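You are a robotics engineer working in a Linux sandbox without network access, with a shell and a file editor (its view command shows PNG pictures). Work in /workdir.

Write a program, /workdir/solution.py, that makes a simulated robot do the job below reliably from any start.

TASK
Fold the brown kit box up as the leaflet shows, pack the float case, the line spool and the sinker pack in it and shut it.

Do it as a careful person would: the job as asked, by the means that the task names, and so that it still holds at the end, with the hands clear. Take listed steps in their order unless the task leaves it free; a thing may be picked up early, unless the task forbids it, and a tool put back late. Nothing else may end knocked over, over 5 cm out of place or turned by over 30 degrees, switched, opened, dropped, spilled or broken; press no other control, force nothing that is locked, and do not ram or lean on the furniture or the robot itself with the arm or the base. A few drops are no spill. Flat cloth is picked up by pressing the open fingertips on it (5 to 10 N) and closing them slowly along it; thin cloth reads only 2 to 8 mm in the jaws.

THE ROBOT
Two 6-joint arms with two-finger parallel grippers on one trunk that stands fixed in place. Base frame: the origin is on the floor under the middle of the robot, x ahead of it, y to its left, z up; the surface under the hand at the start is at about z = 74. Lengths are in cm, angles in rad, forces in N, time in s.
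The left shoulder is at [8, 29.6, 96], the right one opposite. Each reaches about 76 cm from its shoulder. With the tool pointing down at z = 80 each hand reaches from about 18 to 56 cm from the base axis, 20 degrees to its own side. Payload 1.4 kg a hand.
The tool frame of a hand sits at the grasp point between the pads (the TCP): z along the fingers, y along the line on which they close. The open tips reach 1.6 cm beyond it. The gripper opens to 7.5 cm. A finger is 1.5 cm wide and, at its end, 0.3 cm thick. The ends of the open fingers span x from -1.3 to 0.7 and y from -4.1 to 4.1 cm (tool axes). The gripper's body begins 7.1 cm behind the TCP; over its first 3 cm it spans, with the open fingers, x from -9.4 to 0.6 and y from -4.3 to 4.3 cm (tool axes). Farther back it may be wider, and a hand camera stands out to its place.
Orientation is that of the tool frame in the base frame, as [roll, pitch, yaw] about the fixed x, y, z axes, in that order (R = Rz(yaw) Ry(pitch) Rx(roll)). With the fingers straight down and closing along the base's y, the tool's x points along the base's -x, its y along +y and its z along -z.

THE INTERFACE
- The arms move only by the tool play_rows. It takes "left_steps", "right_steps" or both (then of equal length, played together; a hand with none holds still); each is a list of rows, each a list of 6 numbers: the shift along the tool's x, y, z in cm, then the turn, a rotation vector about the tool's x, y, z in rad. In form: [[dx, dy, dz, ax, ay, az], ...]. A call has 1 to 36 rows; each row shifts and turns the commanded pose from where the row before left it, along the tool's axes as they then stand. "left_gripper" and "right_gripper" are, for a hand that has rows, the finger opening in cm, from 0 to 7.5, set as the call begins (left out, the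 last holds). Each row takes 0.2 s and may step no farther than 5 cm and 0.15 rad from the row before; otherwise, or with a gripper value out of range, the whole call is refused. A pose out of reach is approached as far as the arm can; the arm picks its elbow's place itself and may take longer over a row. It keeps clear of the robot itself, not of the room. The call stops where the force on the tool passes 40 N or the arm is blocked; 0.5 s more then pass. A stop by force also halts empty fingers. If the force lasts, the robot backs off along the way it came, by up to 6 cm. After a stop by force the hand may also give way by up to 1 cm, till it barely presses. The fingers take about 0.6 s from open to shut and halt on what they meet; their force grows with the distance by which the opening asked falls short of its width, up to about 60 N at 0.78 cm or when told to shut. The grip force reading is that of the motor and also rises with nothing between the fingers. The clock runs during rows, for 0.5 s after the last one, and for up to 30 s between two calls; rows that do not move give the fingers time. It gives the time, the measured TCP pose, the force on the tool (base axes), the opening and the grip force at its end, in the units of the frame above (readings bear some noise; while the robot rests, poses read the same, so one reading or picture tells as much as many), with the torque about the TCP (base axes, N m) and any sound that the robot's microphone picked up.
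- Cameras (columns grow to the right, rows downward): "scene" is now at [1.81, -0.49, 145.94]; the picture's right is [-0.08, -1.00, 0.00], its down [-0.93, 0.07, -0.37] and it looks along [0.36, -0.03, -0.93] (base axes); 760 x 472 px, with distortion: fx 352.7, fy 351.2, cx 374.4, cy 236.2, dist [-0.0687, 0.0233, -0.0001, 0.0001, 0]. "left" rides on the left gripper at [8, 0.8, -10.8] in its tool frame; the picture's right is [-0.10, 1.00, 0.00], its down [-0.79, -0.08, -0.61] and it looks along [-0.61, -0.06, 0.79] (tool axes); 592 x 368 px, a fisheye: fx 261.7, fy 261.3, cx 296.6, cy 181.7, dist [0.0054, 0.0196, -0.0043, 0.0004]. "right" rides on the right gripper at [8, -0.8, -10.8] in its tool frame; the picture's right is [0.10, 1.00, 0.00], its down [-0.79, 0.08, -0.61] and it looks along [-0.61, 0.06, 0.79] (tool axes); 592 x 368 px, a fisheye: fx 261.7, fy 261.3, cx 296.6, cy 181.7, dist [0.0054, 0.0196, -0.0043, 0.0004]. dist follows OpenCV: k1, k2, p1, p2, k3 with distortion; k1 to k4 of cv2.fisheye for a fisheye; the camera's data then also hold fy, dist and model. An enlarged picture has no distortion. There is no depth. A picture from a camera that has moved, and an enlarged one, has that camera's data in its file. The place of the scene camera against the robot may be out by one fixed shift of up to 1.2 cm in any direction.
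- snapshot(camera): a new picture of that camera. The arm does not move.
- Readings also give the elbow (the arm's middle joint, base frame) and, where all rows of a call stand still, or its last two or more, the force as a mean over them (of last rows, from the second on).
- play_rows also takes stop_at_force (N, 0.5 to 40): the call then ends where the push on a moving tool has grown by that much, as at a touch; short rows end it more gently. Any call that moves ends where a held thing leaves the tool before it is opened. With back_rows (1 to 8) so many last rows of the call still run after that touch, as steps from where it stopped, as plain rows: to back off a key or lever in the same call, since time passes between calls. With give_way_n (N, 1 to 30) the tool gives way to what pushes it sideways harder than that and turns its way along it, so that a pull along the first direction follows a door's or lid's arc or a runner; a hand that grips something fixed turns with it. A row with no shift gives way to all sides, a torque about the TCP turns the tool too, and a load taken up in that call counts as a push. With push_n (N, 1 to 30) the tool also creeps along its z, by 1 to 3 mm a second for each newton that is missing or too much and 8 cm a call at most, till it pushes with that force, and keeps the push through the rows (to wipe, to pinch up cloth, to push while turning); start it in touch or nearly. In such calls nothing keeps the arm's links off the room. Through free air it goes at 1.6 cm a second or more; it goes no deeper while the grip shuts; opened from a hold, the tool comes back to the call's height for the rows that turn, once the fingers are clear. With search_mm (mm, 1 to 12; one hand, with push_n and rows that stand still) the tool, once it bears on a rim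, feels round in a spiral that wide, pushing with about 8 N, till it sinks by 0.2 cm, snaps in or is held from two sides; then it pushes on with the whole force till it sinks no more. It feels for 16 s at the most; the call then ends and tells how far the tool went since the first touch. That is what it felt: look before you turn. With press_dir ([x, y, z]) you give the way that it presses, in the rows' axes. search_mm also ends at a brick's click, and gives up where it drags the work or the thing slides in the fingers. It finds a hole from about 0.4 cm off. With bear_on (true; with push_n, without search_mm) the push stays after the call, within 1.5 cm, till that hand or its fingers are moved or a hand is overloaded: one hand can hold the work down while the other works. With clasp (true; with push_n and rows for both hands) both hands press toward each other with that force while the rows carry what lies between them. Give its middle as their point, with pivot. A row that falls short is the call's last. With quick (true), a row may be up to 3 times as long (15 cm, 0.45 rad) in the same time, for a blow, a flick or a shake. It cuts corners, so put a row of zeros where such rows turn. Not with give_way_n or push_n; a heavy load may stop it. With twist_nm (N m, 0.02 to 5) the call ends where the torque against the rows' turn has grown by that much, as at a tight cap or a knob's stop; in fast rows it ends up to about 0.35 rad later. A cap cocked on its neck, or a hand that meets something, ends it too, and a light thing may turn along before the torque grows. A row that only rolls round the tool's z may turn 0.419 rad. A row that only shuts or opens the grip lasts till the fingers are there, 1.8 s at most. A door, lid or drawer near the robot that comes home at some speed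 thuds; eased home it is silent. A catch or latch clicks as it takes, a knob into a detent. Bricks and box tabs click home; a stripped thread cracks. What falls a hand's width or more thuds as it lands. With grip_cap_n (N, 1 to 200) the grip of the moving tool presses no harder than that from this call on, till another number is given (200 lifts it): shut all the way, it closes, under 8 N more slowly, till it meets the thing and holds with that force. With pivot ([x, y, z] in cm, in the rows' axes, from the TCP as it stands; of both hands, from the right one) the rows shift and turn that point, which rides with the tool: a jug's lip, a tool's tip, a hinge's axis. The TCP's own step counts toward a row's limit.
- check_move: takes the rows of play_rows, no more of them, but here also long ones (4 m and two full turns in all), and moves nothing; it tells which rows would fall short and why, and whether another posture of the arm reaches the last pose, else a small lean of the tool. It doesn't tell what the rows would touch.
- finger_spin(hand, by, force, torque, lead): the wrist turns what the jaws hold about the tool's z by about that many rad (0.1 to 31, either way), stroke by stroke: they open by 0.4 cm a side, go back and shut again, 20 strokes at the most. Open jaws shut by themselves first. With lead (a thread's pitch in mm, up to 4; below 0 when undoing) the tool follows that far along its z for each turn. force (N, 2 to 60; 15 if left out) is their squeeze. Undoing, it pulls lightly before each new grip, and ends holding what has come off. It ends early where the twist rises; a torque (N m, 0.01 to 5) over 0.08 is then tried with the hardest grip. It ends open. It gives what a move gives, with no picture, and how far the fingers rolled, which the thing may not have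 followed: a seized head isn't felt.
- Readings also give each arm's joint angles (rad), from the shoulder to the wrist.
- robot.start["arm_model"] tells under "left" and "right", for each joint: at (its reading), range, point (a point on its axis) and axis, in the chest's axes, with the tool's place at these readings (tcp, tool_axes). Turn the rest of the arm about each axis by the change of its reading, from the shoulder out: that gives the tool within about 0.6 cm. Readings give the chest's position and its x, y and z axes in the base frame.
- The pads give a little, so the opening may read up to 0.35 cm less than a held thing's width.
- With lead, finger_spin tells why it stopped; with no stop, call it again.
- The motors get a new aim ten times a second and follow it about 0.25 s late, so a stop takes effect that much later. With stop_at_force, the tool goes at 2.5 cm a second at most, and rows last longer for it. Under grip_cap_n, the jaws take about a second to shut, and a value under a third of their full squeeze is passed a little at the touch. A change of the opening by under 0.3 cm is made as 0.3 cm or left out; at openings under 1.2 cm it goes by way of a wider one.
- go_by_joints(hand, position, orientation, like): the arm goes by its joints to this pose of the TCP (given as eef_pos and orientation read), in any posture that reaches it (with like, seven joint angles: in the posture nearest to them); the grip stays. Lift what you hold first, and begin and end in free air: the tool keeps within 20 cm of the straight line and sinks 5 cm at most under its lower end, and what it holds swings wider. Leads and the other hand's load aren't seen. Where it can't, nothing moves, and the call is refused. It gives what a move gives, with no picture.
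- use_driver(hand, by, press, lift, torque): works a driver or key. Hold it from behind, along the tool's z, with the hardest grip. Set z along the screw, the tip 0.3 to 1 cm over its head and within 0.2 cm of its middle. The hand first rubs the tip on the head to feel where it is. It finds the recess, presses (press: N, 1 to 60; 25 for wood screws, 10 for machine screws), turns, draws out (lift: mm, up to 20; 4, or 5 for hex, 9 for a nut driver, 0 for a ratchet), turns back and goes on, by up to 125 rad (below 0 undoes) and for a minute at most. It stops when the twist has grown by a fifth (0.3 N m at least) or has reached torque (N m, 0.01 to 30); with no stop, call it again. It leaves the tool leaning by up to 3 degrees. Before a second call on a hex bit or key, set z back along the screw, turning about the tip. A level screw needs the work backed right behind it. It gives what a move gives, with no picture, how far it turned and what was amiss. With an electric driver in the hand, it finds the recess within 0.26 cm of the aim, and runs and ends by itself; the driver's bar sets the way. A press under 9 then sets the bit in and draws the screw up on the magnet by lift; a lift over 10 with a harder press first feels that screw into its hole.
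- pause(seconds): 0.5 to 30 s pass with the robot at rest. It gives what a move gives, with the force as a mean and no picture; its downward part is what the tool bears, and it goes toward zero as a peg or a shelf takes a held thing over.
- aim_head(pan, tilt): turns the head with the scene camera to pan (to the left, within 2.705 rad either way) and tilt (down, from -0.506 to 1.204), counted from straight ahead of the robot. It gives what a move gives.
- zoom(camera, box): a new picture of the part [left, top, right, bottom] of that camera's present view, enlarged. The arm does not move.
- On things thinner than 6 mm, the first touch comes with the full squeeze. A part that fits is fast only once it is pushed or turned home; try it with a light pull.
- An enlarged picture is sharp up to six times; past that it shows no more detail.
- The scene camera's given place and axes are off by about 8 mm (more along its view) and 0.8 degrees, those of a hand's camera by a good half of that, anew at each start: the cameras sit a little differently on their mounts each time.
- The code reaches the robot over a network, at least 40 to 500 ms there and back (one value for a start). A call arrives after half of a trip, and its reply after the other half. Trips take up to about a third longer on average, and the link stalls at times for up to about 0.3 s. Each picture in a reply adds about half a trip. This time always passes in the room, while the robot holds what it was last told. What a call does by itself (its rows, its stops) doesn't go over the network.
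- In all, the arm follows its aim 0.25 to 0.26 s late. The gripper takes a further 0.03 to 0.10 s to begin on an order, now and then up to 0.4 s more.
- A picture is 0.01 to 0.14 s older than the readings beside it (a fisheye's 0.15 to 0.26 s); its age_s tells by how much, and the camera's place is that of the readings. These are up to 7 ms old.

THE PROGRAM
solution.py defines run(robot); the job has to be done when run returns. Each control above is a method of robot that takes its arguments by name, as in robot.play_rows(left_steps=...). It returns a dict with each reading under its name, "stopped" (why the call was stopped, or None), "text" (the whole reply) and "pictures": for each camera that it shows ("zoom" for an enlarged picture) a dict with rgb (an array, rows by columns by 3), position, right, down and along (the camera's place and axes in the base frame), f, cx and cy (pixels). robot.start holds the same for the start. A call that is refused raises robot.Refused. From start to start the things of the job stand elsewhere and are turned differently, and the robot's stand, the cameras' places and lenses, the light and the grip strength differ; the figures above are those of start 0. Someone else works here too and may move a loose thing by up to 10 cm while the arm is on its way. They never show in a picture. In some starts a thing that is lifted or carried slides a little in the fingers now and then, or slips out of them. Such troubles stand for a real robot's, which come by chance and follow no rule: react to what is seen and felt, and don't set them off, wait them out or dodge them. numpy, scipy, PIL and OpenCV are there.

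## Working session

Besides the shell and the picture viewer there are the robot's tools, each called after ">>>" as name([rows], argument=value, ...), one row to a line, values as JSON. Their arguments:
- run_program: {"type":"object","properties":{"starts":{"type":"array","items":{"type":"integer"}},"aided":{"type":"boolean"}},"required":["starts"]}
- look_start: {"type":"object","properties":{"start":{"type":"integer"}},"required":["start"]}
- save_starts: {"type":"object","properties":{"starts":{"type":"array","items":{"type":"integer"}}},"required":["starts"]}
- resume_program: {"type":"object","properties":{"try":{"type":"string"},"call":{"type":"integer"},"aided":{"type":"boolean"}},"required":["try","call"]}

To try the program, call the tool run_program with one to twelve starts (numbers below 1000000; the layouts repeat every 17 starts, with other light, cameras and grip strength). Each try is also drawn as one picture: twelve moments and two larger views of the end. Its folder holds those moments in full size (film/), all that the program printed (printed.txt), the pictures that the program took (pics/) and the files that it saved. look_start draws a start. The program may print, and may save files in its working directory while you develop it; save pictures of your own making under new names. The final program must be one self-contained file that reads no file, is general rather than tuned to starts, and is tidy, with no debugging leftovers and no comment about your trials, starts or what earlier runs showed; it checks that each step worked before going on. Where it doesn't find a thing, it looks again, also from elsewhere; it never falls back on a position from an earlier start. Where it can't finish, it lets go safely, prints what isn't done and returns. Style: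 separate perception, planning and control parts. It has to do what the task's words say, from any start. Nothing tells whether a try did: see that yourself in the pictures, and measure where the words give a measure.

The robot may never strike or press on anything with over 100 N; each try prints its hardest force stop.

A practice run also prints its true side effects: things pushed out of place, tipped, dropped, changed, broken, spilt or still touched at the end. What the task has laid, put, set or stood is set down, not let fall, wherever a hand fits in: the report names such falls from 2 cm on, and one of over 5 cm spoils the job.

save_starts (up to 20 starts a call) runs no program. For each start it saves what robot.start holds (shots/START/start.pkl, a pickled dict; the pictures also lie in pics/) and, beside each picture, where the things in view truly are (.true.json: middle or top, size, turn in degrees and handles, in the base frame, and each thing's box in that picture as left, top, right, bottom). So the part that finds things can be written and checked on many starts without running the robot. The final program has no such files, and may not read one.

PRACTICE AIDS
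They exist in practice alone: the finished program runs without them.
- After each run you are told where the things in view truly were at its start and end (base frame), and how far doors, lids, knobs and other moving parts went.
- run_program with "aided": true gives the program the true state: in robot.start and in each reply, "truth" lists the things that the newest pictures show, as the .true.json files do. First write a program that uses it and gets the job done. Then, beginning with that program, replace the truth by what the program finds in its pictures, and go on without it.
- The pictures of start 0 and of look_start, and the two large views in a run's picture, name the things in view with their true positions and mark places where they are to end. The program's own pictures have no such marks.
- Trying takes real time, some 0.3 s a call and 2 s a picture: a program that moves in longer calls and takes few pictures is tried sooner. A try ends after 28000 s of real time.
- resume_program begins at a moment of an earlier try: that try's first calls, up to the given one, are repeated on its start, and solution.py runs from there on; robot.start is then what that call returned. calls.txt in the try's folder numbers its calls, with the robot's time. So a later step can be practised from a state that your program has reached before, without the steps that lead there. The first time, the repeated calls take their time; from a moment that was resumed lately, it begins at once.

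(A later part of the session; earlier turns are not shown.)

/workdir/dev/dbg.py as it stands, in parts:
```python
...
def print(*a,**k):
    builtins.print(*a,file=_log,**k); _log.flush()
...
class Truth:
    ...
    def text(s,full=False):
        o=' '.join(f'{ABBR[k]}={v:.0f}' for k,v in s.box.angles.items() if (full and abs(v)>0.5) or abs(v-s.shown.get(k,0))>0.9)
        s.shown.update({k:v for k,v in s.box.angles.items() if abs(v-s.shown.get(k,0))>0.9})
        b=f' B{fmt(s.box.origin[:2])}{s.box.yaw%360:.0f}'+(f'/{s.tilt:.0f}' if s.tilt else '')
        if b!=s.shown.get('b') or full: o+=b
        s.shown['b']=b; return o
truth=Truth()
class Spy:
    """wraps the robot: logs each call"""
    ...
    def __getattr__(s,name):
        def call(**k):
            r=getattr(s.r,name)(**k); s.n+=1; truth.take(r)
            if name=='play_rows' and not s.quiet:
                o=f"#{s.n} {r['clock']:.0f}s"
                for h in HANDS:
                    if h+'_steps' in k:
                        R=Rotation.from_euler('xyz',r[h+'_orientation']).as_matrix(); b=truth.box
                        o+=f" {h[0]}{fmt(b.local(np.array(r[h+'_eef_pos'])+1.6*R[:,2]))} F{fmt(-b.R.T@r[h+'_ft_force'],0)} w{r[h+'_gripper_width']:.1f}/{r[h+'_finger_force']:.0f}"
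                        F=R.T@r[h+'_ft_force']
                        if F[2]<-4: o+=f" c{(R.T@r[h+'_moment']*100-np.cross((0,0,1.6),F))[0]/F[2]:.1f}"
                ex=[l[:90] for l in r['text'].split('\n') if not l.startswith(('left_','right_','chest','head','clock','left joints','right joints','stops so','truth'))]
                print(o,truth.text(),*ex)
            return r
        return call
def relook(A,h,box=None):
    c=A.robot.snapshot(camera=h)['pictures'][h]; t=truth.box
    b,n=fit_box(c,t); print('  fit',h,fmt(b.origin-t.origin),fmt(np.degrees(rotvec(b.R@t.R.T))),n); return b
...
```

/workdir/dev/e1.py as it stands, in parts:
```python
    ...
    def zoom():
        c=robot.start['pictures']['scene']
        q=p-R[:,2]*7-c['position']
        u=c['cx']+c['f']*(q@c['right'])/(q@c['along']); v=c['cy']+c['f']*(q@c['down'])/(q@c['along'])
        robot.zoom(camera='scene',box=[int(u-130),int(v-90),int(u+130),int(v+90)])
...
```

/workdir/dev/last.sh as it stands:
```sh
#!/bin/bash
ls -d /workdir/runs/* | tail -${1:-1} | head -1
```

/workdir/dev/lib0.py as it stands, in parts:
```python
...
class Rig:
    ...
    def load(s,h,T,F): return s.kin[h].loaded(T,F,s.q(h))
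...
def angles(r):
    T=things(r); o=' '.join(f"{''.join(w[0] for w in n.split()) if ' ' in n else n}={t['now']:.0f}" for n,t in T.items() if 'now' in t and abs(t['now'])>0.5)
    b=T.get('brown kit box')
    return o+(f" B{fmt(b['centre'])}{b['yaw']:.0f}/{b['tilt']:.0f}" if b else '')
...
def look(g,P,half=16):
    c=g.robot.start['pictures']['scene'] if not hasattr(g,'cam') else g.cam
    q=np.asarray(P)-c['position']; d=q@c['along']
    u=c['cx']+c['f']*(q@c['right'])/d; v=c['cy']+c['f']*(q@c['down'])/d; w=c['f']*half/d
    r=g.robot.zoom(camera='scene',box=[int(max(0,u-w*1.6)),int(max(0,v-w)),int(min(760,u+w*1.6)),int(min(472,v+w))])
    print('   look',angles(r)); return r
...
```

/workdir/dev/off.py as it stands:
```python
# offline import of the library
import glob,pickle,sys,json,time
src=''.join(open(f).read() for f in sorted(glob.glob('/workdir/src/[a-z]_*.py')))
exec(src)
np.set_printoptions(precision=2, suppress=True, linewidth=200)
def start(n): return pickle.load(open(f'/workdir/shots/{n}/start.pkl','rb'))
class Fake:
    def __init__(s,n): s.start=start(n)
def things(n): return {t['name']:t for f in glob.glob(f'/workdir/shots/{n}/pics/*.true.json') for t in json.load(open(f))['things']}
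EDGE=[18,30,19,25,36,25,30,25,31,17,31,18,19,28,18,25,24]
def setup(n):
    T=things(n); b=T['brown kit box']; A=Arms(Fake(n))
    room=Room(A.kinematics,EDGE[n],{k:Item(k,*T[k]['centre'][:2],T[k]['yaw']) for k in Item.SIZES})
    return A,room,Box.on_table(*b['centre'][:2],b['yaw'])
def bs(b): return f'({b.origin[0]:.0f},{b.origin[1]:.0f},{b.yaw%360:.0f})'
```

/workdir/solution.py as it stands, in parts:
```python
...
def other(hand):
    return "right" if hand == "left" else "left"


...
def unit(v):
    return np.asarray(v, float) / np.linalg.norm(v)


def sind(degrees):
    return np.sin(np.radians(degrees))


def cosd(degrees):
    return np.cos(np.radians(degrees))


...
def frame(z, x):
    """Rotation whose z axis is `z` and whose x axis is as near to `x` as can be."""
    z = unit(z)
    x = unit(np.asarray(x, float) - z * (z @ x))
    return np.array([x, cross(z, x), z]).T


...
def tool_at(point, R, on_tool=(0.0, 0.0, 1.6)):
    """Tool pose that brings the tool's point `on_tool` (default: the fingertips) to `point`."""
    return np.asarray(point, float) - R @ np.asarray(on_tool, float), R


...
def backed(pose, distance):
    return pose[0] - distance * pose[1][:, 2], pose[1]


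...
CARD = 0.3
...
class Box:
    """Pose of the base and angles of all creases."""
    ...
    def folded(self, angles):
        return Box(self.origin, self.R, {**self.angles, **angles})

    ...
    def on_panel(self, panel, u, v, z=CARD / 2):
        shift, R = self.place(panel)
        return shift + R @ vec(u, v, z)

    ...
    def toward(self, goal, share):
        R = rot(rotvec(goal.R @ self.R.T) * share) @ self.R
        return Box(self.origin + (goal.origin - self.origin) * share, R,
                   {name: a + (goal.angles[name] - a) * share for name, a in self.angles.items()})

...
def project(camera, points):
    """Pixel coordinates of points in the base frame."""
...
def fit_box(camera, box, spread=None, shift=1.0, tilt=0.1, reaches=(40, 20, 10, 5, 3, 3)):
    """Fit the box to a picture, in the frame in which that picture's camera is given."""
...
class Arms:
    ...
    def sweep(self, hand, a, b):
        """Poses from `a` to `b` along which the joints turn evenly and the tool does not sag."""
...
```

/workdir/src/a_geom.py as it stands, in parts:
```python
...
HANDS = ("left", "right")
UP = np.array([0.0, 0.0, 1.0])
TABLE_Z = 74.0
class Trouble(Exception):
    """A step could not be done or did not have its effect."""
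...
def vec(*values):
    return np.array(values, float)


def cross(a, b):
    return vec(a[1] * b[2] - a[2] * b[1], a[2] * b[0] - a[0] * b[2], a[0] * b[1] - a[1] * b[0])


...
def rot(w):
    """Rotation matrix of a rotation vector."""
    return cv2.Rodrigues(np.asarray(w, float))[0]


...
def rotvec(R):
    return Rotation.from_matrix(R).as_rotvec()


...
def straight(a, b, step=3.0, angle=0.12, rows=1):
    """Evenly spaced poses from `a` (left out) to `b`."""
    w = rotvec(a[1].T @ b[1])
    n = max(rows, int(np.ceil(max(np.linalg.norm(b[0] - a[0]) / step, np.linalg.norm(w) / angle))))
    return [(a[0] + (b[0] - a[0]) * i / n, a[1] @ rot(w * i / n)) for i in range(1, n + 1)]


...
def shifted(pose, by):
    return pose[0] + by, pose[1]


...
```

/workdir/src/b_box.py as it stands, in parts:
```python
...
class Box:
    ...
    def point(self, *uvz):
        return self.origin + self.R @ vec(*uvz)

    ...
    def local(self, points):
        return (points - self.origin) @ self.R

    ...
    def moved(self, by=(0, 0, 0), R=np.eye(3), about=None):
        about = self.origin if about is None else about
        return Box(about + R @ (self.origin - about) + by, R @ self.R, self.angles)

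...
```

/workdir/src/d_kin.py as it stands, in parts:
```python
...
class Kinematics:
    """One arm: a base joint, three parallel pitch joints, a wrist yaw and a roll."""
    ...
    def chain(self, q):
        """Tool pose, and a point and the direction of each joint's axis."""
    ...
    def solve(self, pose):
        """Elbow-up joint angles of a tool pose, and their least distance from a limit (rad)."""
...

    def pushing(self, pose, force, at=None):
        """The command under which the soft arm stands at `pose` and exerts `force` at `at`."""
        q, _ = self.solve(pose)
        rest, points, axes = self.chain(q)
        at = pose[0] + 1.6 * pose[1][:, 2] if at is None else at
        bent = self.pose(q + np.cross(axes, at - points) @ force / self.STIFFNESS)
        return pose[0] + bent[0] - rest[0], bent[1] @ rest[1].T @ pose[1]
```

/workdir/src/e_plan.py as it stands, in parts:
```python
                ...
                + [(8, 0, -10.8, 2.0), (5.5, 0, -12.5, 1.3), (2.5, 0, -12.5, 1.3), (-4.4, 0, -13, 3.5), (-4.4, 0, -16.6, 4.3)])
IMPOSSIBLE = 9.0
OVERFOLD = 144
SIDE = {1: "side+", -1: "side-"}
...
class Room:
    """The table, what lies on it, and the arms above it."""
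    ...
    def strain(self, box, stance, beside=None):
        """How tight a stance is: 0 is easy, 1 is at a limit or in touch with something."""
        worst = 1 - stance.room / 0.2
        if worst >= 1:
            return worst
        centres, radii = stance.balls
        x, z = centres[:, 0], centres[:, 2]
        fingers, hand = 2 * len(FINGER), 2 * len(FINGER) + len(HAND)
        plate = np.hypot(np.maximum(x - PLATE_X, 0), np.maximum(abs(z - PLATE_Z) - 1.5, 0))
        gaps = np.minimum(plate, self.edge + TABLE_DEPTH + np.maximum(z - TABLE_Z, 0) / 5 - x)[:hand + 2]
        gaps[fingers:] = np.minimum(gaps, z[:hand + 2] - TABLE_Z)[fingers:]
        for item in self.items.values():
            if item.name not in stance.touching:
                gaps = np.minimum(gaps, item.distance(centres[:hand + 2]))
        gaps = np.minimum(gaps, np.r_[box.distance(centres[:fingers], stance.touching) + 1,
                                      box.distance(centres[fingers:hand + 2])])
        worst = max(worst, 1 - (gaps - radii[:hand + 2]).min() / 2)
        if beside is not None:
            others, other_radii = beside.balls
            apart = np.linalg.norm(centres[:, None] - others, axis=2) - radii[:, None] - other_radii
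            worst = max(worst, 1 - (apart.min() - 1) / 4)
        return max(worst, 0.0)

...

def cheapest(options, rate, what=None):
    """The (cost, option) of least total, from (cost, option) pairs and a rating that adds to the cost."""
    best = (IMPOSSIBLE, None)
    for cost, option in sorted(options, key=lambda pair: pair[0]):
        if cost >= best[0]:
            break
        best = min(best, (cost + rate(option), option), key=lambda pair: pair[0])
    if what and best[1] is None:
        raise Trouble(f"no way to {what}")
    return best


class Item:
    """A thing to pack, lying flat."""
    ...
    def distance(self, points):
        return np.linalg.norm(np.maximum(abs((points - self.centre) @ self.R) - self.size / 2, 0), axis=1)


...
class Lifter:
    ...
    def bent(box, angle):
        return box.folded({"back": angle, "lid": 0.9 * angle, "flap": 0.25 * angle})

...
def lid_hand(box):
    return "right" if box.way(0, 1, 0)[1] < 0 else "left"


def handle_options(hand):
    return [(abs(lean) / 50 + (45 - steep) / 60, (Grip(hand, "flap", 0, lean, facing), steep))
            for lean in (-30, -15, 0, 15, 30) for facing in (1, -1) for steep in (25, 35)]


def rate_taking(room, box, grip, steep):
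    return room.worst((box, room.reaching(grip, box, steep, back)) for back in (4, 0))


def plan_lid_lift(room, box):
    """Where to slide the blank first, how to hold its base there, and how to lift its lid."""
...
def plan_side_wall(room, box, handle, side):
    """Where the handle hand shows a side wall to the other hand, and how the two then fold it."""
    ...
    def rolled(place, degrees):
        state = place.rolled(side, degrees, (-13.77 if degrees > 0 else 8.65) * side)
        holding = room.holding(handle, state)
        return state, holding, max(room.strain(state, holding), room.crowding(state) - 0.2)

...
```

```bash
cd /workdir; cat > dev/t14.py <<'E'
exec(open('/workdir/dev/off.py').read())
for n in (3,13):
    model,ax,cp,data=pickle.load(open(f'/workdir/runs/026_start{n}/lag.pkl','rb'))
    st={'arm_model':model,'chest axes':ax,'chest position':cp}
    for h in HANDS:
        K=Kinematics(st,h); D=[d for d in data if d[0]==h]
        print(n,h,'ik-read',np.degrees(np.std([d[4]-d[5] for d in D],0)))
        for step in (0.06,-0.06,0.01,-0.02):
            E=np.degrees([(d[4]-d[2])*d[3] for d in D if d[1]==step]); print('   step',step,E.mean(0),E.std(0))
        B=[d for d in D if abs(d[1])==0.06]
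        out=[]
        for j in range(6):
            X=[];y=[]
            for d in B:
                (p0,R0),pts,axs=K.chain(d[2])
                g=[np.cross(axs[j],c-pts[j])@(-UP) for c in (p0-12*R0[:,2]-3*R0[:,0],pts[3],pts[2])]
                X.append([d[3][j],1]+[g[i]/30 for i in range([0,3,2,1,1,1][j])]); y.append(np.degrees(d[4][j]-d[2][j]))
            c=np.linalg.lstsq(X,y,rcond=None)[0]; print('     j',j,c,'res',np.std(X@c-y).round(2) if 0 else np.std(np.array(X)@c-y).round(2))
E
python3 dev/t14.py
```

```text
3 left ik-read [0.04 0.05 0.08 0.08 0.06 0.06]
   step 0.06 [-0.12 -0.34 -0.14 -0.29 -0.25 -0.18] [0.11 0.11 0.25 0.38 0.17 0.17]
   step -0.06 [-0.12 -0.39 -0.17 -0.25 -0.23 -0.23] [0.17 0.16 0.31 0.34 0.16 0.13]
   step 0.01 [-0.12 -0.23 -0.05 -0.18 -0.21 -0.12] [0.13 0.17 0.27 0.32 0.17 0.18]
   step -0.02 [-0.1  -0.33 -0.27 -0.15 -0.21 -0.3 ] [0.09 0.17 0.23 0.35 0.2  0.13]
     j 0 [-0.13  0.08] res 0.11
     j 1 [-0.34 -0.56  0.1   0.66 -0.68] res 0.12
     j 2 [-0.18  0.56  0.08 -1.11] res 0.21
     j 3 [-0.26  0.34 -0.49] res 0.26
     j 4 [-0.24 -0.06 -0.05] res 0.15
     j 5 [-0.2   0.01  0.13] res 0.16
3 right ik-read [0.04 0.05 0.08 0.08 0.07 0.05]
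   step 0.06 [-0.11 -0.37 -0.12 -0.28 -0.27 -0.12] [0.1  0.21 0.24 0.23 0.2  0.13]
   step -0.06 [-0.11 -0.38 -0.15 -0.3  -0.21 -0.2 ] [0.1  0.19 0.34 0.39 0.11 0.18]
   step 0.01 [-0.16 -0.3  -0.1  -0.04 -0.13 -0.15] [0.11 0.19 0.21 0.23 0.16 0.12]
   step -0.02 [-0.16 -0.33 -0.3  -0.26 -0.18 -0.09] [0.1  0.17 0.23 0.27 0.15 0.11]
     j 0 [-0.11  0.02] res 0.1
     j 1 [-0.43  0.42 -0.14 -1.02  2.21] res 0.17
     j 2 [-0.13  0.16 -0.5   0.39] res 0.27
     j 3 [-0.28  0.04  0.43] res 0.27
     j 4 [-0.25 -0.04  0.12] res 0.17
     j 5 [-0.15  0.   -0.52] res 0.15
13 left ik-read [0.04 0.05 0.07 0.08 0.05 0.05]
   step 0.06 [-0.15 -0.44 -0.16 -0.32 -0.26 -0.25] [0.12 0.17 0.26 0.28 0.17 0.16]
   step -0.06 [-0.1  -0.34 -0.27 -0.23 -0.38 -0.27] [0.2  0.17 0.23 0.37 0.27 0.22]
   step 0.01 [-0.11 -0.27 -0.04 -0.11 -0.18 -0.15] [0.11 0.21 0.24 0.3  0.2  0.15]
   step -0.02 [-0.08 -0.45 -0.07 -0.28 -0.19 -0.22] [0.14 0.22 0.32 0.21 0.16 0.16]
     j 0 [-0.13 -0.07] res 0.14
     j 1 [-0.39 -0.67  1.61 -1.1  -0.41] res 0.15
     j 2 [-0.25  1.88 -2.24  0.18] res 0.2
     j 3 [-0.29 -0.08  0.06] res 0.31
     j 4 [-0.29 -0.13 -0.14] res 0.18
     j 5 [-0.25 -0.05 -1.21] res 0.17
13 right ik-read [0.04 0.06 0.1  0.08 0.05 0.05]
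   step 0.06 [-0.12 -0.38 -0.24 -0.24 -0.24 -0.19] [0.13 0.23 0.35 0.25 0.17 0.12]
   step -0.06 [-0.13 -0.35 -0.13 -0.2  -0.24 -0.2 ] [0.13 0.21 0.24 0.25 0.13 0.14]
   step 0.01 [-0.13 -0.29 -0.11  0.01 -0.14 -0.18] [0.11 0.24 0.31 0.24 0.15 0.15]
   step -0.02 [-0.15 -0.54 -0.22 -0.07 -0.21 -0.19] [0.11 0.16 0.35 0.27 0.14 0.16]
     j 0 [-0.12  0.06] res 0.12
     j 1 [-0.4  -0.76  0.27 -0.07  0.98] res 0.17
     j 2 [-0.23  1.27 -0.6  -0.81] res 0.27
     j 3 [-0.23 -0.07  0.53] res 0.24
     j 4 [-0.26  0.07 -2.62] res 0.13
     j 5 [-0.19  0.09  0.87] res 0.1
```

```bash
cd /workdir; cat dev/t12.py dev/t10.py dev/t11.py; python3 - <<'E'
import re
p='/workdir/src/d_kin.py'; s=open(p).read()
i=s.index('    def pushing(')
s=s[:i]+'''    def offset(self, pose, q, by):
        """The tool pose `pose`, which belongs to the joint angles `q`, with the joints turned on by `by`."""
        before, after = self.pose(q), self.pose(q + by)
        return pose[0] + after[0] - before[0], after[1] @ before[1].T @ pose[1]

    def pushing(self, pose, force, at=None):
        """The aim under which the soft arm stands at `pose` and exerts `force` at `at`."""
        q, _ = self.solve(pose)
        _, points, axes = self.chain(q)
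        at = pose[0] + 1.6 * pose[1][:, 2] if at is None else at
        return self.offset(pose, q, np.cross(axes, at - points) @ force / self.STIFFNESS)


class Calibration:
    """An arm's errors: the zeros of its joints, and the shift and turn of its camera on the mount."""

    SPREAD = np.repeat([0.02, 0.05, 0.35, 0.006], 3)
    CAMERA = vec(8, 0, -10.8)

    def __init__(self, kinematics, errors=np.zeros(12)):
        self.kinematics, self.errors, self.zeros = kinematics, errors, errors[:6]

    def view(self, read, joints):
        """The motion (shift, rotation) that takes what the camera sees at these readings to where it is."""
        p, R = self.kinematics.offset(read, joints, self.zeros)
        D = R @ rot(self.errors[9:]) @ read[1].T
        return p + R @ (self.CAMERA + self.errors[6:9]) - D @ (read[0] + read[1] @ self.CAMERA), D


def calibrate(kinematics, sightings, box):
    """Both arms' calibrations and the box's place, from (hand, read pose, joints, box as seen) sightings."""
    def unpack(x):
        arms = {hand: Calibration(kinematics[hand], x[12 * i:12 * i + 12]) for i, hand in enumerate(HANDS)}
        return arms, box.moved((*x[24:26], 0), rot(UP * x[26]))

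    def misfit(x):
        arms, place = unpack(x)
        rows = []
        for hand, read, joints, seen in sightings:
            shift, D = arms[hand].view(read, joints)
            near = vec(*box.local(read[0])[:2], 0)
            rows += [(shift + D @ seen.point(*near) - place.point(*near)) / 0.15,
                     np.degrees(rotvec(D @ seen.R @ place.R.T)) / 0.4]
        return np.concatenate(rows + [x / spread])

    spread = np.r_[Calibration.SPREAD, Calibration.SPREAD, 2, 2, 0.03]
    result = least_squares(misfit, 0 * spread, x_scale=spread, loss="soft_l1", max_nfev=15)
    return (*unpack(result.x), np.linalg.norm(result.fun[:-len(spread)].reshape(-1, 6), axis=1))
'''
open(p,'w').write(s)

p='/workdir/src/e_plan.py'; s=open(p).read()
s=s.replace('''        gaps[fingers:] = np.minimum(gaps, z[:hand + 2] - TABLE_Z)[fingers:]
''','''        free = fingers if stance.touching else 0
        gaps[free:] = np.minimum(gaps, z[:hand + 2] - TABLE_Z)[free:]
''')
s=s.replace("box.distance(centres[:fingers], stance.touching) + 1,","box.distance(centres[:fingers], stance.touching) + bool(free),")
s=s.replace('''def cheapest(''','''def sweep(kinematics, a, b, step=3.5):
    """Poses from `a` (left out) to `b` along which the joints turn evenly."""
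    qa, qb = kinematics.solve(a)[0], kinematics.solve(b)[0]
    n = max(1, int(np.ceil(max(abs(qb - qa).max() / 0.11, np.linalg.norm(b[0] - a[0]) / step))))
    return [kinematics.pose(qa + (qb - qa) * i / n) for i in range(1, n)] + [b]


def route(room, box, hand, a, b, opening, beside):
    """Poses that take a hand from `a` to `b` through free air."""
    kinematics, rng = room.kinematics[hand], np.random.default_rng(0)

    def strain(pose):
        stance = room.stance(hand, pose, opening)
        stance.room += 0.12
        return room.strain(box, stance, beside)

    def exits(end):
        """Short straight moves away from an end of the route that are no tighter than the end."""
        limit, found = max(0.5, strain(end) + 0.1), [[]]
        for way in (UP, -end[1][:, 2]):
            line = list(itertools.takewhile(lambda pose: strain(pose) < limit,
                                            (shifted(end, way * 3 * i) for i in range(1, 8))))
            found += [line[:n] for n in (1, 2, 4, 7) if n <= len(line)]
        return found

    def length(poses):
        joints = [kinematics.solve(pose)[0] for pose in poses]
        return sum(max(abs(s - q).max() / 0.11, np.linalg.norm(t[0] - p[0]) / 3.5)
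                   for p, t, q, s in zip(poses, poses[1:], joints, joints[1:]))

    middle = (kinematics.solve(a)[0] + kinematics.solve(b)[0]) / 2
    detours = [kinematics.pose(np.clip(middle + rng.normal(0, 0.45, 6), *(kinematics.limits + (0.15, -0.15)).T))
               for _ in range(60)]
    detours = [[]] + [[pose] for pose in detours if strain(pose) < 0.2][:12]
    options = []
    for out, back, detour in itertools.product(exits(a), exits(b), detours):
        keys = [([a] + out)[-1], *detour, ([b] + back)[-1]]
        options.append((len(out) + len(back) + length(keys) + 8 * len(detour), out, keys, back))
    for limit in (0.45, 0.8):
        for _, out, keys, back in sorted(options, key=lambda option: option[0])[:150]:
            poses = [pose for p, q in zip(keys, keys[1:]) for pose in sweep(kinematics, p, q)]
            if all(strain(poses[i]) < limit for i in rng.permutation(len(poses) - 1)):
                return out + poses + back[-2::-1] + [b] * bool(back)
    raise Trouble(f"no free way for the {hand} hand")


def cheapest(''')
open(p,'w').write(s)
E
cat > src/f_arm.py <<'E'


# ======================================================================================
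# Control: the arms
# ======================================================================================

class Stopped(Trouble):
    """A move ended early or fell short."""


class Arms:
    """Turns true tool poses into rows, and readings into true tool poses."""

    LAG = np.radians([0.12, 0.38, 0.18, 0.26, 0.25, 0.2])      # by which friction holds each joint back

    def __init__(self, robot):
        self.robot, self.reply = robot, robot.start
        self.kinematics = {hand: Kinematics(robot.start, hand) for hand in HANDS}
        self.calibration = {hand: Calibration(self.kinematics[hand]) for hand in HANDS}
        self.aim, self.sent, self.heading = {}, {}, {}
        for hand in HANDS:
            self.restart(hand)

    def restart(self, hand):
        self.aim[hand], self.sent[hand], self.heading[hand] = self.pose(hand), self.reading(hand), np.zeros(6)

    def recalibrate(self, calibration):
        self.calibration = calibration
        self.aim = {hand: self.pose(hand) for hand in HANDS}

    def reading(self, hand):
        return (np.array(self.reply[hand + "_eef_pos"], float),
                Rotation.from_euler("xyz", self.reply[hand + "_orientation"]).as_matrix())

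    def joints(self, hand):
        return np.array(self.reply[hand + "_joint angles"])[Kinematics.JOINTS]

    def pose(self, hand):
        return self.kinematics[hand].offset(self.reading(hand), self.joints(hand), self.calibration[hand].zeros)

    def tip(self, hand, on_tool=(0.0, 0.0, 1.6)):
        p, R = self.pose(hand)
        return p + R @ on_tool

    def force(self, hand):
        return np.array(self.reply[hand + "_ft_force"], float)

    def opening(self, hand):
        return self.reply[hand + "_gripper_width"]

    def squeeze(self, hand):
        return self.reply[hand + "_finger_force"]

    def rows(self, hand, poses):
        kinematics, rows = self.kinematics[hand], []
        last = kinematics.solve(self.aim[hand])[0]
        for pose in poses:
            q = kinematics.solve(pose)[0]
            self.heading[hand] = np.clip(self.heading[hand] + (q - last) / 0.004, -1, 1)
            p, R = self.sent[hand]
            goal = kinematics.offset(pose, q, self.LAG * self.heading[hand] - self.calibration[hand].zeros)
            shift, spin = R.T @ (goal[0] - p), rotvec(R.T @ goal[1])
            shift, spin = (v * min(1.0, most / (np.linalg.norm(v) + 1e-9)) for v, most in ((shift, 4.95), (spin, 0.149)))
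            rows.append([*map(float, shift), *map(float, spin)])
            self.aim[hand], self.sent[hand], last = pose, (p + R @ shift, R @ rot(spin)), q
        return rows

    def play(self, paths, grips=None, **options):
        """Take each hand through its poses, the hands in step; raises Stopped where an arm did not follow."""
        last, dense = {hand: self.aim[hand] for hand in paths}, {hand: [] for hand in paths}
        for poses in zip(*paths.values()):
            n = max(len(straight(last[hand], pose, 4.5, 0.125)) for hand, pose in zip(paths, poses))
            for hand, pose in zip(paths, poses):
                dense[hand] += straight(last[hand], pose, 4.5, 0.125, n)
                last[hand] = pose
        options.update({hand + "_gripper": float(np.clip(width, 0, 7.5)) for hand, width in (grips or {}).items()})
        for i in range(0, len(dense[hand]), 36):
            steps = {hand + "_steps": self.rows(hand, poses[i:i + 36]) for hand, poses in dense.items()}
            self.reply = self.robot.play_rows(**steps, **options)
            short = [hand for hand in paths for key in self.reply if key.startswith(hand + " hand out of reach")]
            if self.reply["stopped"] or short:
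                for hand in paths if self.reply["stopped"] else short:
                    self.restart(hand)
                raise Stopped(self.reply["stopped"] or f"{short[0]} hand out of reach")

    def follow(self, hand, poses, grip=None, **options):
        self.play({hand: poses}, None if grip is None else {hand: grip}, **options)

    def go(self, hand, pose, rows=1, step=3.0, **options):
        self.follow(hand, straight(self.aim[hand], pose, step, rows=rows), **options)

    def hold_still(self, hand, rows=2, **options):
        self.follow(hand, [self.aim[hand]] * rows, **options)

    def pushing(self, hand, pose, force, on_tool=(0.0, 0.0, 1.6)):
        return self.kinematics[hand].pushing(pose, force, pose[0] + pose[1] @ on_tool)
E
```

```text
exec(open('/workdir/dev/off.py').read())
for n in map(int,sys.argv[1:]):
    A,room,box=setup(n); t0=time.time()
    try:
        place,R,lifter=plan_lid_lift(room,box)
        b=place.folded({'back':8,'lid':6})
        c,(g,st)=cheapest(handle_options(lifter.hand),lambda o: rate_taking(room,b,*o))
        o=f'{n} {bs(box)}->{bs(place)} {lifter} | {g.lean},{g.facing} st{st} {c:.1f} {time.time()-t0:.0f}s'
        b=b.folded({'flap':st})
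        for side in (1,-1):
            c,(p,w,up,steep,down)=plan_side_wall(room,b,g,side); o+=f' | {c:.1f} {bs(p)} {w.lean},{w.facing} {up}/{steep}/{down}'
    except Trouble as e: o+=f' {n} '+str(e)
    print(o,f'{time.time()-t0:.0f}s',flush=True); o=''
exec(open('/workdir/dev/off.py').read())
import json
ims=[]
for n in range(17):
    s=start(n); c=s['pictures']['scene']
    X,Y=np.meshgrid(np.arange(85,0,-1/3),np.arange(70,-70,-1/3),indexing='ij')
    uv=project(c,np.stack([X,Y,0*X+74],-1)).astype(np.float32)
    im=cv2.remap(c['rgb'],uv[...,0],uv[...,1],cv2.INTER_LINEAR)[...,::-1].copy()
    px=lambda x,y:(int((70-y)*3),int((85-x)*3))
    b=Box.on_table(39,-1,180)
    for name,(t,R) in b.placements().items():
        o=PANELS[name][3]; P=t+np.c_[o,0*o[:,0]]@R.T
        cv2.polylines(im,[np.array([px(*p[:2]) for p in P])],True,(255,255,0),1)
    T={t['name']:t for f in glob.glob(f'shots/{n}/pics/*.true.json') for t in json.load(open(f))['things']}
    for k in ('float case','line spool','sinker pack'):
        if k in T: cv2.circle(im,px(*T[k]['centre'][:2]),4,(0,0,255),-1)
    cv2.putText(im,str(n),(5,20),0,0.7,(0,255,255),2)
    ims.append(im)
    print(n,{k[:5]:np.round(T[k]['centre'][:2]+[T[k]['yaw']]).astype(int).tolist() for k in ('float case','line spool','sinker pack','kit box leaflet') if k in T})
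ims+= [ims[0]*0]*3
cv2.imwrite('tmp/a.png',np.vstack([np.hstack(ims[i:i+4]) for i in range(0,20,4)]))
print({k:(v if k!='rgb' else v.shape) for k,v in c.items()})
exec(open('/workdir/dev/off.py').read())
# table edge per start, from the rectified picture
for n in range(17):
    s=start(n); c=s['pictures']['scene']; T=things(n)
    X,Y=np.meshgrid(np.arange(5,50,.25),np.arange(-50,50,.5),indexing='ij')
    uv=project(c,np.stack([X,Y,0*X+74],-1)).astype(np.float32)
    im=cv2.remap(c['rgb'],uv[...,0],uv[...,1],cv2.INTER_LINEAR).astype(float)
    g=((im[...,1]-im[...,0])>0.04*im.sum(2))&(im[...,1]>im[...,2]-3)
    first=np.array([X[np.argmax(g[:,j]),0] for j in range(g.shape[1]) if g[:,j].any()])
    b=T['brown kit box']; B=Box.on_table(*b['centre'][:2],b['yaw'])
    print(n,np.percentile(first,[10,30]),'mid',B.point(0,7,0)[:2])
```

```bash
cd /workdir; cat >> src/e_plan.py <<'E'


def plan_views(room, box, hand, count=7):
    """Tool poses, as unlike one another as can be, from which a hand's camera sees the flat blank."""
    rng, stances = np.random.default_rng(0), []
    for _ in range(500):
        ahead, left, roll = rng.uniform((-1.0, -1.0, 0), (1.0, 1.0, 360))
        R = frame(-vec(ahead, left, 1), vec(cosd(roll), sind(roll), 0))
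        along = R @ vec(-0.61, 0, 0.79)
        eye = box.point(*rng.uniform((-8, -10), (8, 22)), 0) - along * rng.uniform(24, 30)
        stance = room.stance(hand, tool_at(eye, R, Calibration.CAMERA), 7.5)
        if along[2] < -0.55 and stance.pose[0][2] > TABLE_Z + 7 and room.strain(box, stance) < 0.1:
            stances.append(stance)
    chosen = stances[:1]
    while len(chosen) < min(count, len(stances)):
        chosen.append(max(stances, key=lambda s: min(np.linalg.norm(s.joints - t.joints) for t in chosen)))
    return [stance.pose for stance in sorted(chosen, key=lambda stance: stance.joints[5])]
E
cat > src/g_eyes.py <<'E'


# ======================================================================================
# Perception: taking pictures
# ======================================================================================

class Eyes:
    """Takes pictures whose cameras are corrected by the calibration."""

    def __init__(self, arms):
        self.arms, self.scene_error = arms, (np.zeros(3), np.eye(3))

    def picture(self, camera, part=None):
        arms = self.arms
        arms.reply = arms.robot.zoom(camera=camera, box=part) if part else arms.robot.snapshot(camera=camera)
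        picture = arms.reply["pictures"]["zoom" if part else camera]
        shift, D = (self.scene_error if camera == "scene"
                    else arms.calibration[camera].view(arms.reading(camera), arms.joints(camera)))
        return {**picture, "position": shift + D @ picture["position"],
                **{axis: D @ picture[axis] for axis in ("right", "down", "along")}}
E
cat > src/h_job.py <<'E'


# ======================================================================================
# Control: handling the box
# ======================================================================================

def lowest_tip(R, opening=0.0):
    """The fingertips' lowest corner, in the tool's axes."""
    return vec(0.05 - 0.5 * np.clip(R[2, 0] * 12, -1, 1), -(opening / 2 + 0.3) * np.clip(R[2, 1] * 12, -1, 1), 1.6)


class Handling:
    """The box as it is believed to stand, the hands' grips on it, and the moves that all steps share."""

    def __init__(self, robot):
        self.arms = Arms(robot)
        self.eyes = Eyes(self.arms)
        self.room = self.box = None
        self.grips = {}

    def beside(self, hand):
        """The stance of the other arm."""
        return self.room.stance(other(hand), self.arms.pose(other(hand)), self.arms.opening(other(hand)))

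    def travel(self, hand, pose, opening):
        wide = max(opening, self.arms.opening(hand))
        path = route(self.room, self.box, hand, self.arms.aim[hand], pose, wide, self.beside(hand))
        self.arms.follow(hand, path, opening, grip_cap_n=200)

    def park(self, hand):
        if np.linalg.norm(self.arms.aim[hand][0] - PARKED[hand][0]) > 3:
            self.travel(hand, PARKED[hand], self.arms.opening(hand))

    def carry(self, *states, step=2.5, angle=0.09):
        """Take the box through the given states, with all hands that grip it."""
        boxes = []
        for goal in states:
            last = (boxes or [self.box])[-1]
            between = [last.toward(goal, share) for share in (0, 0.5, 1)]
            n = max(sum(len(straight(grip.pose(a), grip.pose(b), step, angle)) for a, b in zip(between, between[1:]))
                    for grip in self.grips.values())
            boxes += [last.toward(goal, i / n) for i in range(1, n + 1)]
        self.arms.play({hand: [grip.pose(box) for box in boxes] for hand, grip in self.grips.items()})
        self.box = boxes[-1]

    def take(self, grip, steep):
        """Pinch a panel, coming `steep` degrees steeper than it stands; the panel turns up into the jaws."""
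        arms, hand = self.arms, grip.hand
        self.travel(hand, backed(grip.steep(self.box, steep), 4), grip.opening(steep))
        self.look(hand)
        arms.follow(hand, [backed(grip.steep(self.box, steep), back) for back in (4, 2.6, 1.3, 0, 0)])
        self.box = self.box.folded({grip.panel: self.box.angles[grip.panel] + steep})
        arms.go(hand, grip.pose(self.box), rows=4, grip=0, grip_cap_n=200)
        arms.hold_still(hand, 1, grip=0)
        if not 0.1 < arms.opening(hand) < 1.2:
            raise Trouble(f"the {hand} hand has missed the {grip.panel}")
        self.grips[hand] = grip

    def release(self, hand, opening=4.0, back=4.5):
        self.arms.hold_still(hand, 1, grip=opening)
        self.grips.pop(hand, None)
        self.arms.go(hand, backed(self.arms.aim[hand], back), step=2)
E
cat > src/i_steps.py <<'E'


# ======================================================================================
# Control: the steps of the job
# ======================================================================================

class Job(Handling):

    def calibrate(self):
        """Look at the flat blank from many sides, to learn the arms' errors."""
        arms, sightings = self.arms, []
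        for hand in HANDS:
            for pose in plan_views(self.room, self.box, hand):
                self.travel(hand, pose, 7.5)
                seen, points = fit_box(self.eyes.picture(hand), self.box)
                if points > 60:
                    sightings.append((hand, arms.reading(hand), arms.joints(hand), seen))
            self.park(hand)
        calibration, self.box, misfits = calibrate(arms.kinematics, sightings, self.box)
        arms.recalibrate(calibration)
        print('cal', misfits.round(1), self.box.origin - truth.box.origin, self.box.yaw - truth.box.yaw)
        print('CAL', [calibration[hand].errors.round(4).tolist() for hand in HANDS])

    def pressing(self, hand, R, box, force, height=CARD):
        tip = lowest_tip(R)
        return self.arms.pushing(hand, tool_at(box.point(0, 0, height), R, tip), force, tip)

    def raise_lid(self):
        """Hold the base down and lift the lid by the flap's cut edge, till it stays clear of the table."""
        arms = self.arms
        place, R, lifter = plan_lid_lift(self.room, self.box)
        print(bs(place), lifter)
        hand, presser = lifter.hand, other(lifter.hand)
        self.travel(presser, self.pressing(presser, R, self.box, 0 * UP, 3), 0)
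        self.look(presser)
        arms.follow(presser, [self.pressing(presser, R, self.box, 0 * UP, height) for height in (3, 1.8, 0.9, 0.5)])
        if np.linalg.norm(place.origin - self.box.origin) > 1:
            force = 4 * unit(place.origin - self.box.origin) - 10 * UP
            arms.go(presser, self.pressing(presser, R, self.box, -10 * UP), rows=3)
            arms.go(presser, self.pressing(presser, R, place, force), step=1.0)
            self.box = place
        arms.go(presser, self.pressing(presser, R, self.box, -20 * UP), rows=4)
        self.travel(hand, lifter.pose(self.box, 0, 1, 4), lifter.OPENING)
        self.look(hand)
        box = self.box

        def lifting(angle, inward, down=0.0, beyond=0.0):
            chord = unit(lifter.bent(box, angle).on_panel("flap", 0, 33) - box.point(0, 8.15, CARD / 2))
            force = -inward * chord - down * cross(box.way(1, 0, 0), chord)
            return arms.pushing(hand, lifter.pose(box, angle, beyond), force, lifter.on_tool)

        arms.follow(hand, [lifter.pose(box, 0, 1, height) for height in (4, 2.5, 1.2, 0.5)] + [lifting(0, 0, 3, 1)] * 2)
        arms.go(hand, lifting(0, 9, 3), rows=6)
        arms.go(hand, lifting(0, 8, 0), rows=2)
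        for a in np.array_split(np.r_[0.3, 0.6, 1, 1.5, np.arange(2, lifter.TOP + 1, 1.3)],5):
            arms.follow(hand, [lifting(angle, 7, -1.2 * min(1, angle / 6)) for angle in a])
        arms.follow(hand, [lifting(angle, 5) for angle in np.linspace(lifter.TOP, 10, 8)])
        arms.follow(hand, [lifter.pose(box, 9, 1.5), lifter.pose(box, 9, 1.5, 4)])
        arms.go(presser, self.pressing(presser, R, box, 0 * UP, 4), rows=4)
        self.box = box.folded({"back": 8, "lid": 6})

    def take_handle(self):
        grip, steep = cheapest(handle_options(lid_hand(self.box)),
                               lambda option: rate_taking(self.room, self.box, *option), "take the flap")[1]
        print(grip, steep)
        self.take(grip, steep)
        return grip

    def fold_side_wall(self, handle, side):
        panel = SIDE[side]
        place, grip, up, steep, down = plan_side_wall(self.room, self.box, handle, side)[1]
        print(bs(place), grip, up, steep, down)
        self.carry(place, place.rolled(side, up, -13.77 * side))
        self.take(grip, steep)
        self.carry(place.folded({panel: 75}), place.rolled(side, -down, 8.65 * side).folded({panel: OVERFOLD}))
        self.carry(place.folded({panel: 85}))
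        self.release(grip.hand)
E
python3 - <<'E'
p='/workdir/src/e_plan.py'; s=open(p).read()
s=s.replace('IMPOSSIBLE = 9.0\n','''PARKED = {hand: (vec(24, 42 * s, 100), frame(-UP, vec(-1, 0, 0))) for hand, s in zip(HANDS, (1, -1))}
IMPOSSIBLE = 9.0
''')
open(p,'w').write(s)
p='/workdir/dev/dbg.py'; s=open(p).read()
s=s[:s.index('def relook')]
s=s.replace("R=Rotation.from_euler('xyz',r[h+'_orientation']).as_matrix(); b=truth.box","s.A.reply=r; p,R=s.A.pose(h); b=truth.box")
s=s.replace("np.array(r[h+'_eef_pos'])+1.6*R[:,2]","p+1.6*R[:,2]")
s=s.replace("""                        F=R.T@r[h+'_ft_force']
                        if F[2]<-4: o+=f" c{(R.T@r[h+'_moment']*100-np.cross((0,0,1.6),F))[0]/F[2]:.1f}"
""","")
s+='''def bs(b): return f'({b.origin[0]:.0f},{b.origin[1]:.0f},{b.yaw%360:.0f})'
def peek(J,part=None):
    c=J.eyes.picture('scene'); u,v=project(c,J.box.point(0,5,3) if part is None else part)
    J.eyes.picture('scene',[int(u-130),int(v-80),int(u+130),int(v+80)])
def aided_look(J,hand='scene'):
    J.eyes.picture(hand)
    if truth.tilt<1: J.box=Box(truth.box.origin,truth.box.R,truth.box.angles)
    else: J.box=J.box.folded(truth.box.angles)
def prepare(robot,n=None):
    J=Job(Spy(robot)); A=J.arms; A.robot.A=A; Job.look=aided_look
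    if n is None:
        n=int(np.argmin([np.linalg.norm(truth.box.origin[:2]-np.array(c)) for c in CENTRES]))
    J.room=Room(A.kinematics,EDGE[n],{k:Item(k,*v) for k,v in zip(Item.SIZES,ITEMS[n])})
    for k,t in truth.items.items():
        if k in Item.SIZES and t['centre'][2]<75: J.room.items[k]=Item(k,*t['centre'][:2],t['yaw'])
    J.box=Box(truth.box.origin,truth.box.R,truth.box.angles); J.n=n
    if n in CALS: A.recalibrate({h:Calibration(A.kinematics[h],np.array(x)) for h,x in zip(HANDS,CALS[n])})
    return J
def run(robot):
    try: job(robot)
    except Exception:
        import traceback; print(traceback.format_exc()[-600:])
    print('END',truth.text(True))
'''
open(p,'w').write(s)
exec(open('/workdir/dev/off.py').read())
T=[things(n) for n in range(17)]
open('/workdir/dev/data.py','w').write(f"EDGE={EDGE}\nCENTRES={[t['brown kit box']['centre'][:2] for t in T]}\nITEMS={[[t[k]['centre'][:2]+[t[k]['yaw']] for k in Item.SIZES] for t in T]}\nCALS={{}}\n")
E
cat > dev/b.sh <<'E'
#!/bin/bash
cd /workdir; cat src/[a-z]_*.py dev/start0.py dev/data.py dev/dbg.py "$@" > solution.py; python3 -c "import ast;ast.parse(open('solution.py').read())"
E
cat > dev/x6.py <<'E'
def job(robot):
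    J=prepare(robot); A=J.arms
    A.robot.quiet=True
    for h in HANDS: J.park(h)
    if J.n not in CALS: J.calibrate()
    A.robot.quiet=False
    J.raise_lid(); J.look()
    g=J.take_handle()
    for side in (1,-1): J.fold_side_wall(g,side)
E
cat > dev/t15.py <<'E'
exec(open('/workdir/dev/off.py').read())
for n in map(int,sys.argv[1:]):
    A,room,box=setup(n); t0=time.time(); o=f'{n}'
    for h in HANDS:
        bes=room.stance(other(h),A.aim[other(h)],7.5)
        r=route(room,box,h,A.aim[h],PARKED[h],7.5,bes); A.aim[h]=PARKED[h]; o+=f' park{len(r)}'
    for h in HANDS:
        for p in plan_views(room,box,h)+[PARKED[h]]:
            r=route(room,box,h,A.aim[h],p,7.5,room.stance(other(h),A.aim[other(h)],7.5)); A.aim[h]=p; o+=f' {len(r)}'
    print(o,time.time()-t0)
E
python3 dev/t15.py 0 3 4 9 15; dev/b.sh dev/x6.py
```

```text
0 park7 park12 14 10 13 9 11 11 9 15 15 14 10 11 9 12 15 21 2.025881290435791
3 park2 park10 14 9 8 12 11 8 10 21 13 11 13 16 9 11 11 20 2.2715401649475098
4 park2 park12 13 14 10 12 13 9 11 20 13 10 11 15 13 16 9 22 2.1205902099609375
9 park3 park13 11 13 11 12 13 11 8 21 16 7 14 10 12 10 12 21 2.1643619537353516
15 park9 park11 16 12 13 9 12 8 9 20 14 11 15 10 12 17 8 18 2.2570371627807617
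```

>>> run_program(starts=[3], aided=true)

```text
start 3: the program ran to its end; ended at 10 s after 4 calls; force stops 0; side effects: none; picture: runs/027_start3/film.png
truly, at the start (base frame, cm): brown kit box middle [42.4, -0.3, 74.1], turned 169.0 degrees; float case middle [44.1, 27.2, 74.9], turned 6.0 degrees; brown kit box inside top [42.4, -0.4, 74.3], turned 169.0 degrees; line spool middle [57.7, 24.4, 74.8], turned -103.0 degrees; sinker pack middle [47.7, -41.4, 74.9], turned -96.0 degrees; brown kit box right back ear middle [29.3, -8.5, 74.1], turned to 0.0 degrees (shut 90.0, open 0.0); brown kit box back wall middle [40.3, -10.8, 74.1], turned to -0.0 degrees (shut 90.0, open 0.0); brown kit box right lid wing middle [28.2, -19.1, 74.1], turned to 0.0 degrees (shut 90.0, open 0.0); brown kit box right side middle [31.4, 2.0, 74.1], turned to 0.0 degrees (shut 90.0, open 0.0); brown kit box lid middle [38.2, -20.8, 74.1], turned to 0.0 degrees (shut 90.0, open 0.0); brown kit box left back ear middle [51.3, -13.0, 74.1], turned to 0.0 degrees (shut 90.0, open 0.0); brown kit box left lid wing middle [48.1, -23.1, 74.1], turned to 0.0 degrees (shut 90.0, open 0.0); brown kit box lid flap middle [36.3, -30.3, 74.1], turned to 0.0 degrees (shut 90.0, open 0.0); brown kit box left side middle [53.4, -2.5, 74.1], turned to 0.0 degrees (shut 90.0, open 0.0); brown kit box right front ear middle [33.6, 12.5, 74.1], turned to -0.0 degrees (shut 90.0, open 0.0); brown kit box front wall middle [44.5, 10.2, 74.1], turned to -0.0 degrees (shut 90.0, open 0.0)
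truly, at the end (base frame, cm): brown kit box middle [42.4, -0.3, 74.1], turned 169.0 degrees; float case middle [44.1, 27.2, 74.9], turned 6.0 degrees; brown kit box inside top [42.4, -0.4, 74.3], turned 169.0 degrees; line spool middle [57.7, 24.4, 74.8], turned -103.0 degrees; sinker pack middle [47.7, -41.4, 74.9], turned -96.0 degrees; brown kit box front wall middle [44.5, 10.2, 74.1], turned to -0.0 degrees (shut 90.0, open 0.0); brown kit box left side middle [53.4, -2.5, 74.1], turned to 0.0 degrees (shut 90.0, open 0.0); brown kit box left front ear middle [55.5, 8.0, 74.1], turned to -0.0 degrees (shut 90.0, open 0.0); brown kit box wall top middle [45.1, 13.1, 74.1], turned to -0.0 degrees (shut 90.0, open 0.0); brown kit box inner wall middle [45.7, 15.9, 74.1], turned to -0.0 degrees (shut 90.0, open 0.0); brown kit box back wall middle [40.3, -10.8, 74.1], turned to -0.0 degrees (shut 90.0, open 0.0); brown kit box right side middle [31.4, 2.0, 74.1], turned to 0.0 degrees (shut 90.0, open 0.0); brown kit box left back ear middle [51.3, -13.0, 74.1], turned to 0.0 degrees (shut 90.0, open 0.0); brown kit box right front ear middle [33.6, 12.5, 74.1], turned to -0.0 degrees (shut 90.0, open 0.0); brown kit box right back ear middle [29.3, -8.5, 74.1], turned to 0.0 degrees (shut 90.0, open 0.0); brown kit box lid middle [38.2, -20.8, 74.1], turned to 0.0 degrees (shut 90.0, open 0.0)
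truly, parts that move: brown kit box right back ear turns from 90 (shut) to 0 (open) degrees: 0 at the start, 0 to 0 on the way, 0 at the end; brown kit box back wall turns from 90 (shut) to 0 (open) degrees: -0 at the start, -0 to -0 on the way, -0 at the end; brown kit box right lid wing turns from 90 (shut) to 0 (open) degrees: 0 at the start, 0 to 0 on the way, 0 at the end; brown kit box right side turns from 90 (shut) to 0 (open) degrees: 0 at the start, 0 to 0 on the way, 0 at the end; brown kit box lid turns from 90 (shut) to 0 (open) degrees: 0 at the start, 0 to 0 on the way, 0 at the end; brown kit box left back ear turns from 90 (shut) to 0 (open) degrees: 0 at the start, 0 to 0 on the way, 0 at the end; brown kit box left lid wing turns from 90 (shut) to 0 (open) degrees: 0 at the start, 0 to 0 on the way, 0 at the end; brown kit box lid flap turns from 90 (shut) to 0 (open) degrees: 0 at the start, 0 to 0 on the way, 0 at the end
```

```bash
cd /workdir; D=$(dev/last.sh); cut -c1-200 $D/log.txt
```

```text
    if J.n not in CALS: J.calibrate()
                        ~~~~~~~~~~~^^
  File "solution.py", line 959, in calibrate
    seen, points = fit_box(self.eyes.picture(hand), self.box)
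                           ~~~~~~~~~~~~~~~~~^^^^^^
  File "solution.py", line 880, in picture
    else arms.calibration[camera].view(arms.reading(camera), arms.joints(camera)))
                                       ~~~~~~~~~~~~^^^^^^^^
  File "solution.py", line 798, in reading
    return (np.array(self.reply[hand + "_eef_pos"], float),
                     ~~~~~~~~~~^^^^^^^^^^^^^^^^^^^
KeyError: 'left_eef_pos'

END  B[42.4 -0.3]169
```

```bash
cd /workdir; python3 - <<'E'
p='/workdir/src/g_eyes.py'; s=open(p).read()
s=s.replace("arms.reply = arms.robot.zoom","reply = arms.robot.zoom").replace('picture = arms.reply["pictures"]','picture = reply["pictures"]')
open(p,'w').write(s)
p='/workdir/src/h_job.py'; s=open(p).read()
s=s.replace("self.arms.follow(hand, path, opening,","self.arms.follow(hand, path + [pose], opening,")
open(p,'w').write(s)
E
dev/b.sh dev/x6.py
```

```text
(no output)
```

>>> run_program(starts=[3], aided=true)

```text
start 3: the program ran to its end; ended at 147 s after 71 calls; force stops 0; side effects: kit box flap is still touched; picture: runs/028_start3/film.png
truly, at the start (base frame, cm): brown kit box middle [42.4, -0.3, 74.1], turned 169.0 degrees; float case middle [44.1, 27.2, 74.9], turned 6.0 degrees; brown kit box inside top [42.4, -0.4, 74.3], turned 169.0 degrees; line spool middle [57.7, 24.4, 74.8], turned -103.0 degrees; sinker pack middle [47.7, -41.4, 74.9], turned -96.0 degrees; brown kit box right back ear middle [29.3, -8.5, 74.1], turned to 0.0 degrees (shut 90.0, open 0.0); brown kit box back wall middle [40.3, -10.8, 74.1], turned to -0.0 degrees (shut 90.0, open 0.0); brown kit box right lid wing middle [28.2, -19.1, 74.1], turned to 0.0 degrees (shut 90.0, open 0.0); brown kit box right side middle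 [31.4, 2.0, 74.1], turned to 0.0 degrees (shut 90.0, open 0.0); brown kit box lid middle [38.2, -20.8, 74.1], turned to 0.0 degrees (shut 90.0, open 0.0); brown kit box left back ear middle [51.3, -13.0, 74.1], turned to 0.0 degrees (shut 90.0, open 0.0); brown kit box left lid wing middle [48.1, -23.1, 74.1], turned to 0.0 degrees (shut 90.0, open 0.0); brown kit box lid flap middle [36.3, -30.3, 74.1], turned to 0.0 degrees (shut 90.0, open 0.0); brown kit box left side middle [53.4, -2.5, 74.1], turned to 0.0 degrees (shut 90.0, open 0.0); brown kit box right front ear middle [33.6, 12.5, 74.1], turned to -0.0 degrees (shut 90.0, open 0.0); brown kit box front wall middle [44.5, 10.2, 74.1], turned to -0.0 degrees (shut 90.0, open 0.0)
truly, at the end (base frame, cm): brown kit box middle [40.9, -1.6, 80.6], turned 179.0 degrees; float case middle [44.1, 27.2, 74.9], turned 6.0 degrees; brown kit box inside top [40.8, -1.8, 80.7], turned 179.0 degrees; line spool middle [57.7, 24.4, 74.8], turned -103.0 degrees; sinker pack middle [47.7, -41.4, 74.9], turned -96.0 degrees; brown kit box lid flap middle [33.5, -29.2, 87.7], turned to 19.7 degrees (shut 90.0, open 0.0); brown kit box left side middle [48.8, -1.7, 88.6], turned to 1.3 degrees (shut 90.0, open 0.0); brown kit box lid middle [37.5, -21.4, 83.8], turned to 28.1 degrees (shut 90.0, open 0.0); brown kit box left back ear middle [48.4, -12.4, 88.8], turned to 1.1 degrees (shut 90.0, open 0.0); brown kit box left front ear middle [49.1, 9.0, 88.4], turned to 0.6 degrees (shut 90.0, open 0.0); brown kit box left lid wing middle [44.6, -21.8, 91.1], turned to -0.0 degrees (shut 90.0, open 0.0); brown kit box right lid wing middle [30.2, -21.6, 76.7], turned to 1.2 degrees (shut 90.0, open 0.0); brown kit box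 back wall middle [40.6, -12.4, 80.9], turned to 1.4 degrees (shut 90.0, open 0.0); brown kit box front wall middle [41.3, 9.1, 80.4], turned to 0.3 degrees (shut 90.0, open 0.0); brown kit box wall top middle [41.4, 12.0, 80.3], turned to -0.0 degrees (shut 90.0, open 0.0); brown kit box right side middle [32.5, -1.5, 75.6], turned to 70.1 degrees (shut 90.0, open 0.0)
truly, parts that move: brown kit box right back ear turns from 90 (shut) to 0 (open) degrees: 0 at the start, -3.6 to 0 on the way, -1 at the end; brown kit box back wall turns from 90 (shut) to 0 (open) degrees: -0 at the start, -3.7 to 9.5 on the way, 1.4 at the end; brown kit box right lid wing turns from 90 (shut) to 0 (open) degrees: 0 at the start, 0 to 1.2 on the way, 1.2 at the end; brown kit box right side turns from 90 (shut) to 0 (open) degrees: 0 at the start, 0 to 139.3 on the way, 70.1 at the end; brown kit box lid turns from 90 (shut) to 0 (open) degrees: 0 at the start, 0 to 45.3 on the way, 28.1 at the end; brown kit box left back ear turns from 90 (shut) to 0 (open) degrees: 0 at the start, 0 to 1.1 on the way, 1.1 at the end; brown kit box left lid wing turns from 90 (shut) to 0 (open) degrees: 0 at the start, 0 to 0 on the way, -0 at the end; brown kit box lid flap turns from 90 (shut) to 0 (open) degrees: 0 at the start, 0 to 34.4 on the way, 19.7 at the end
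```

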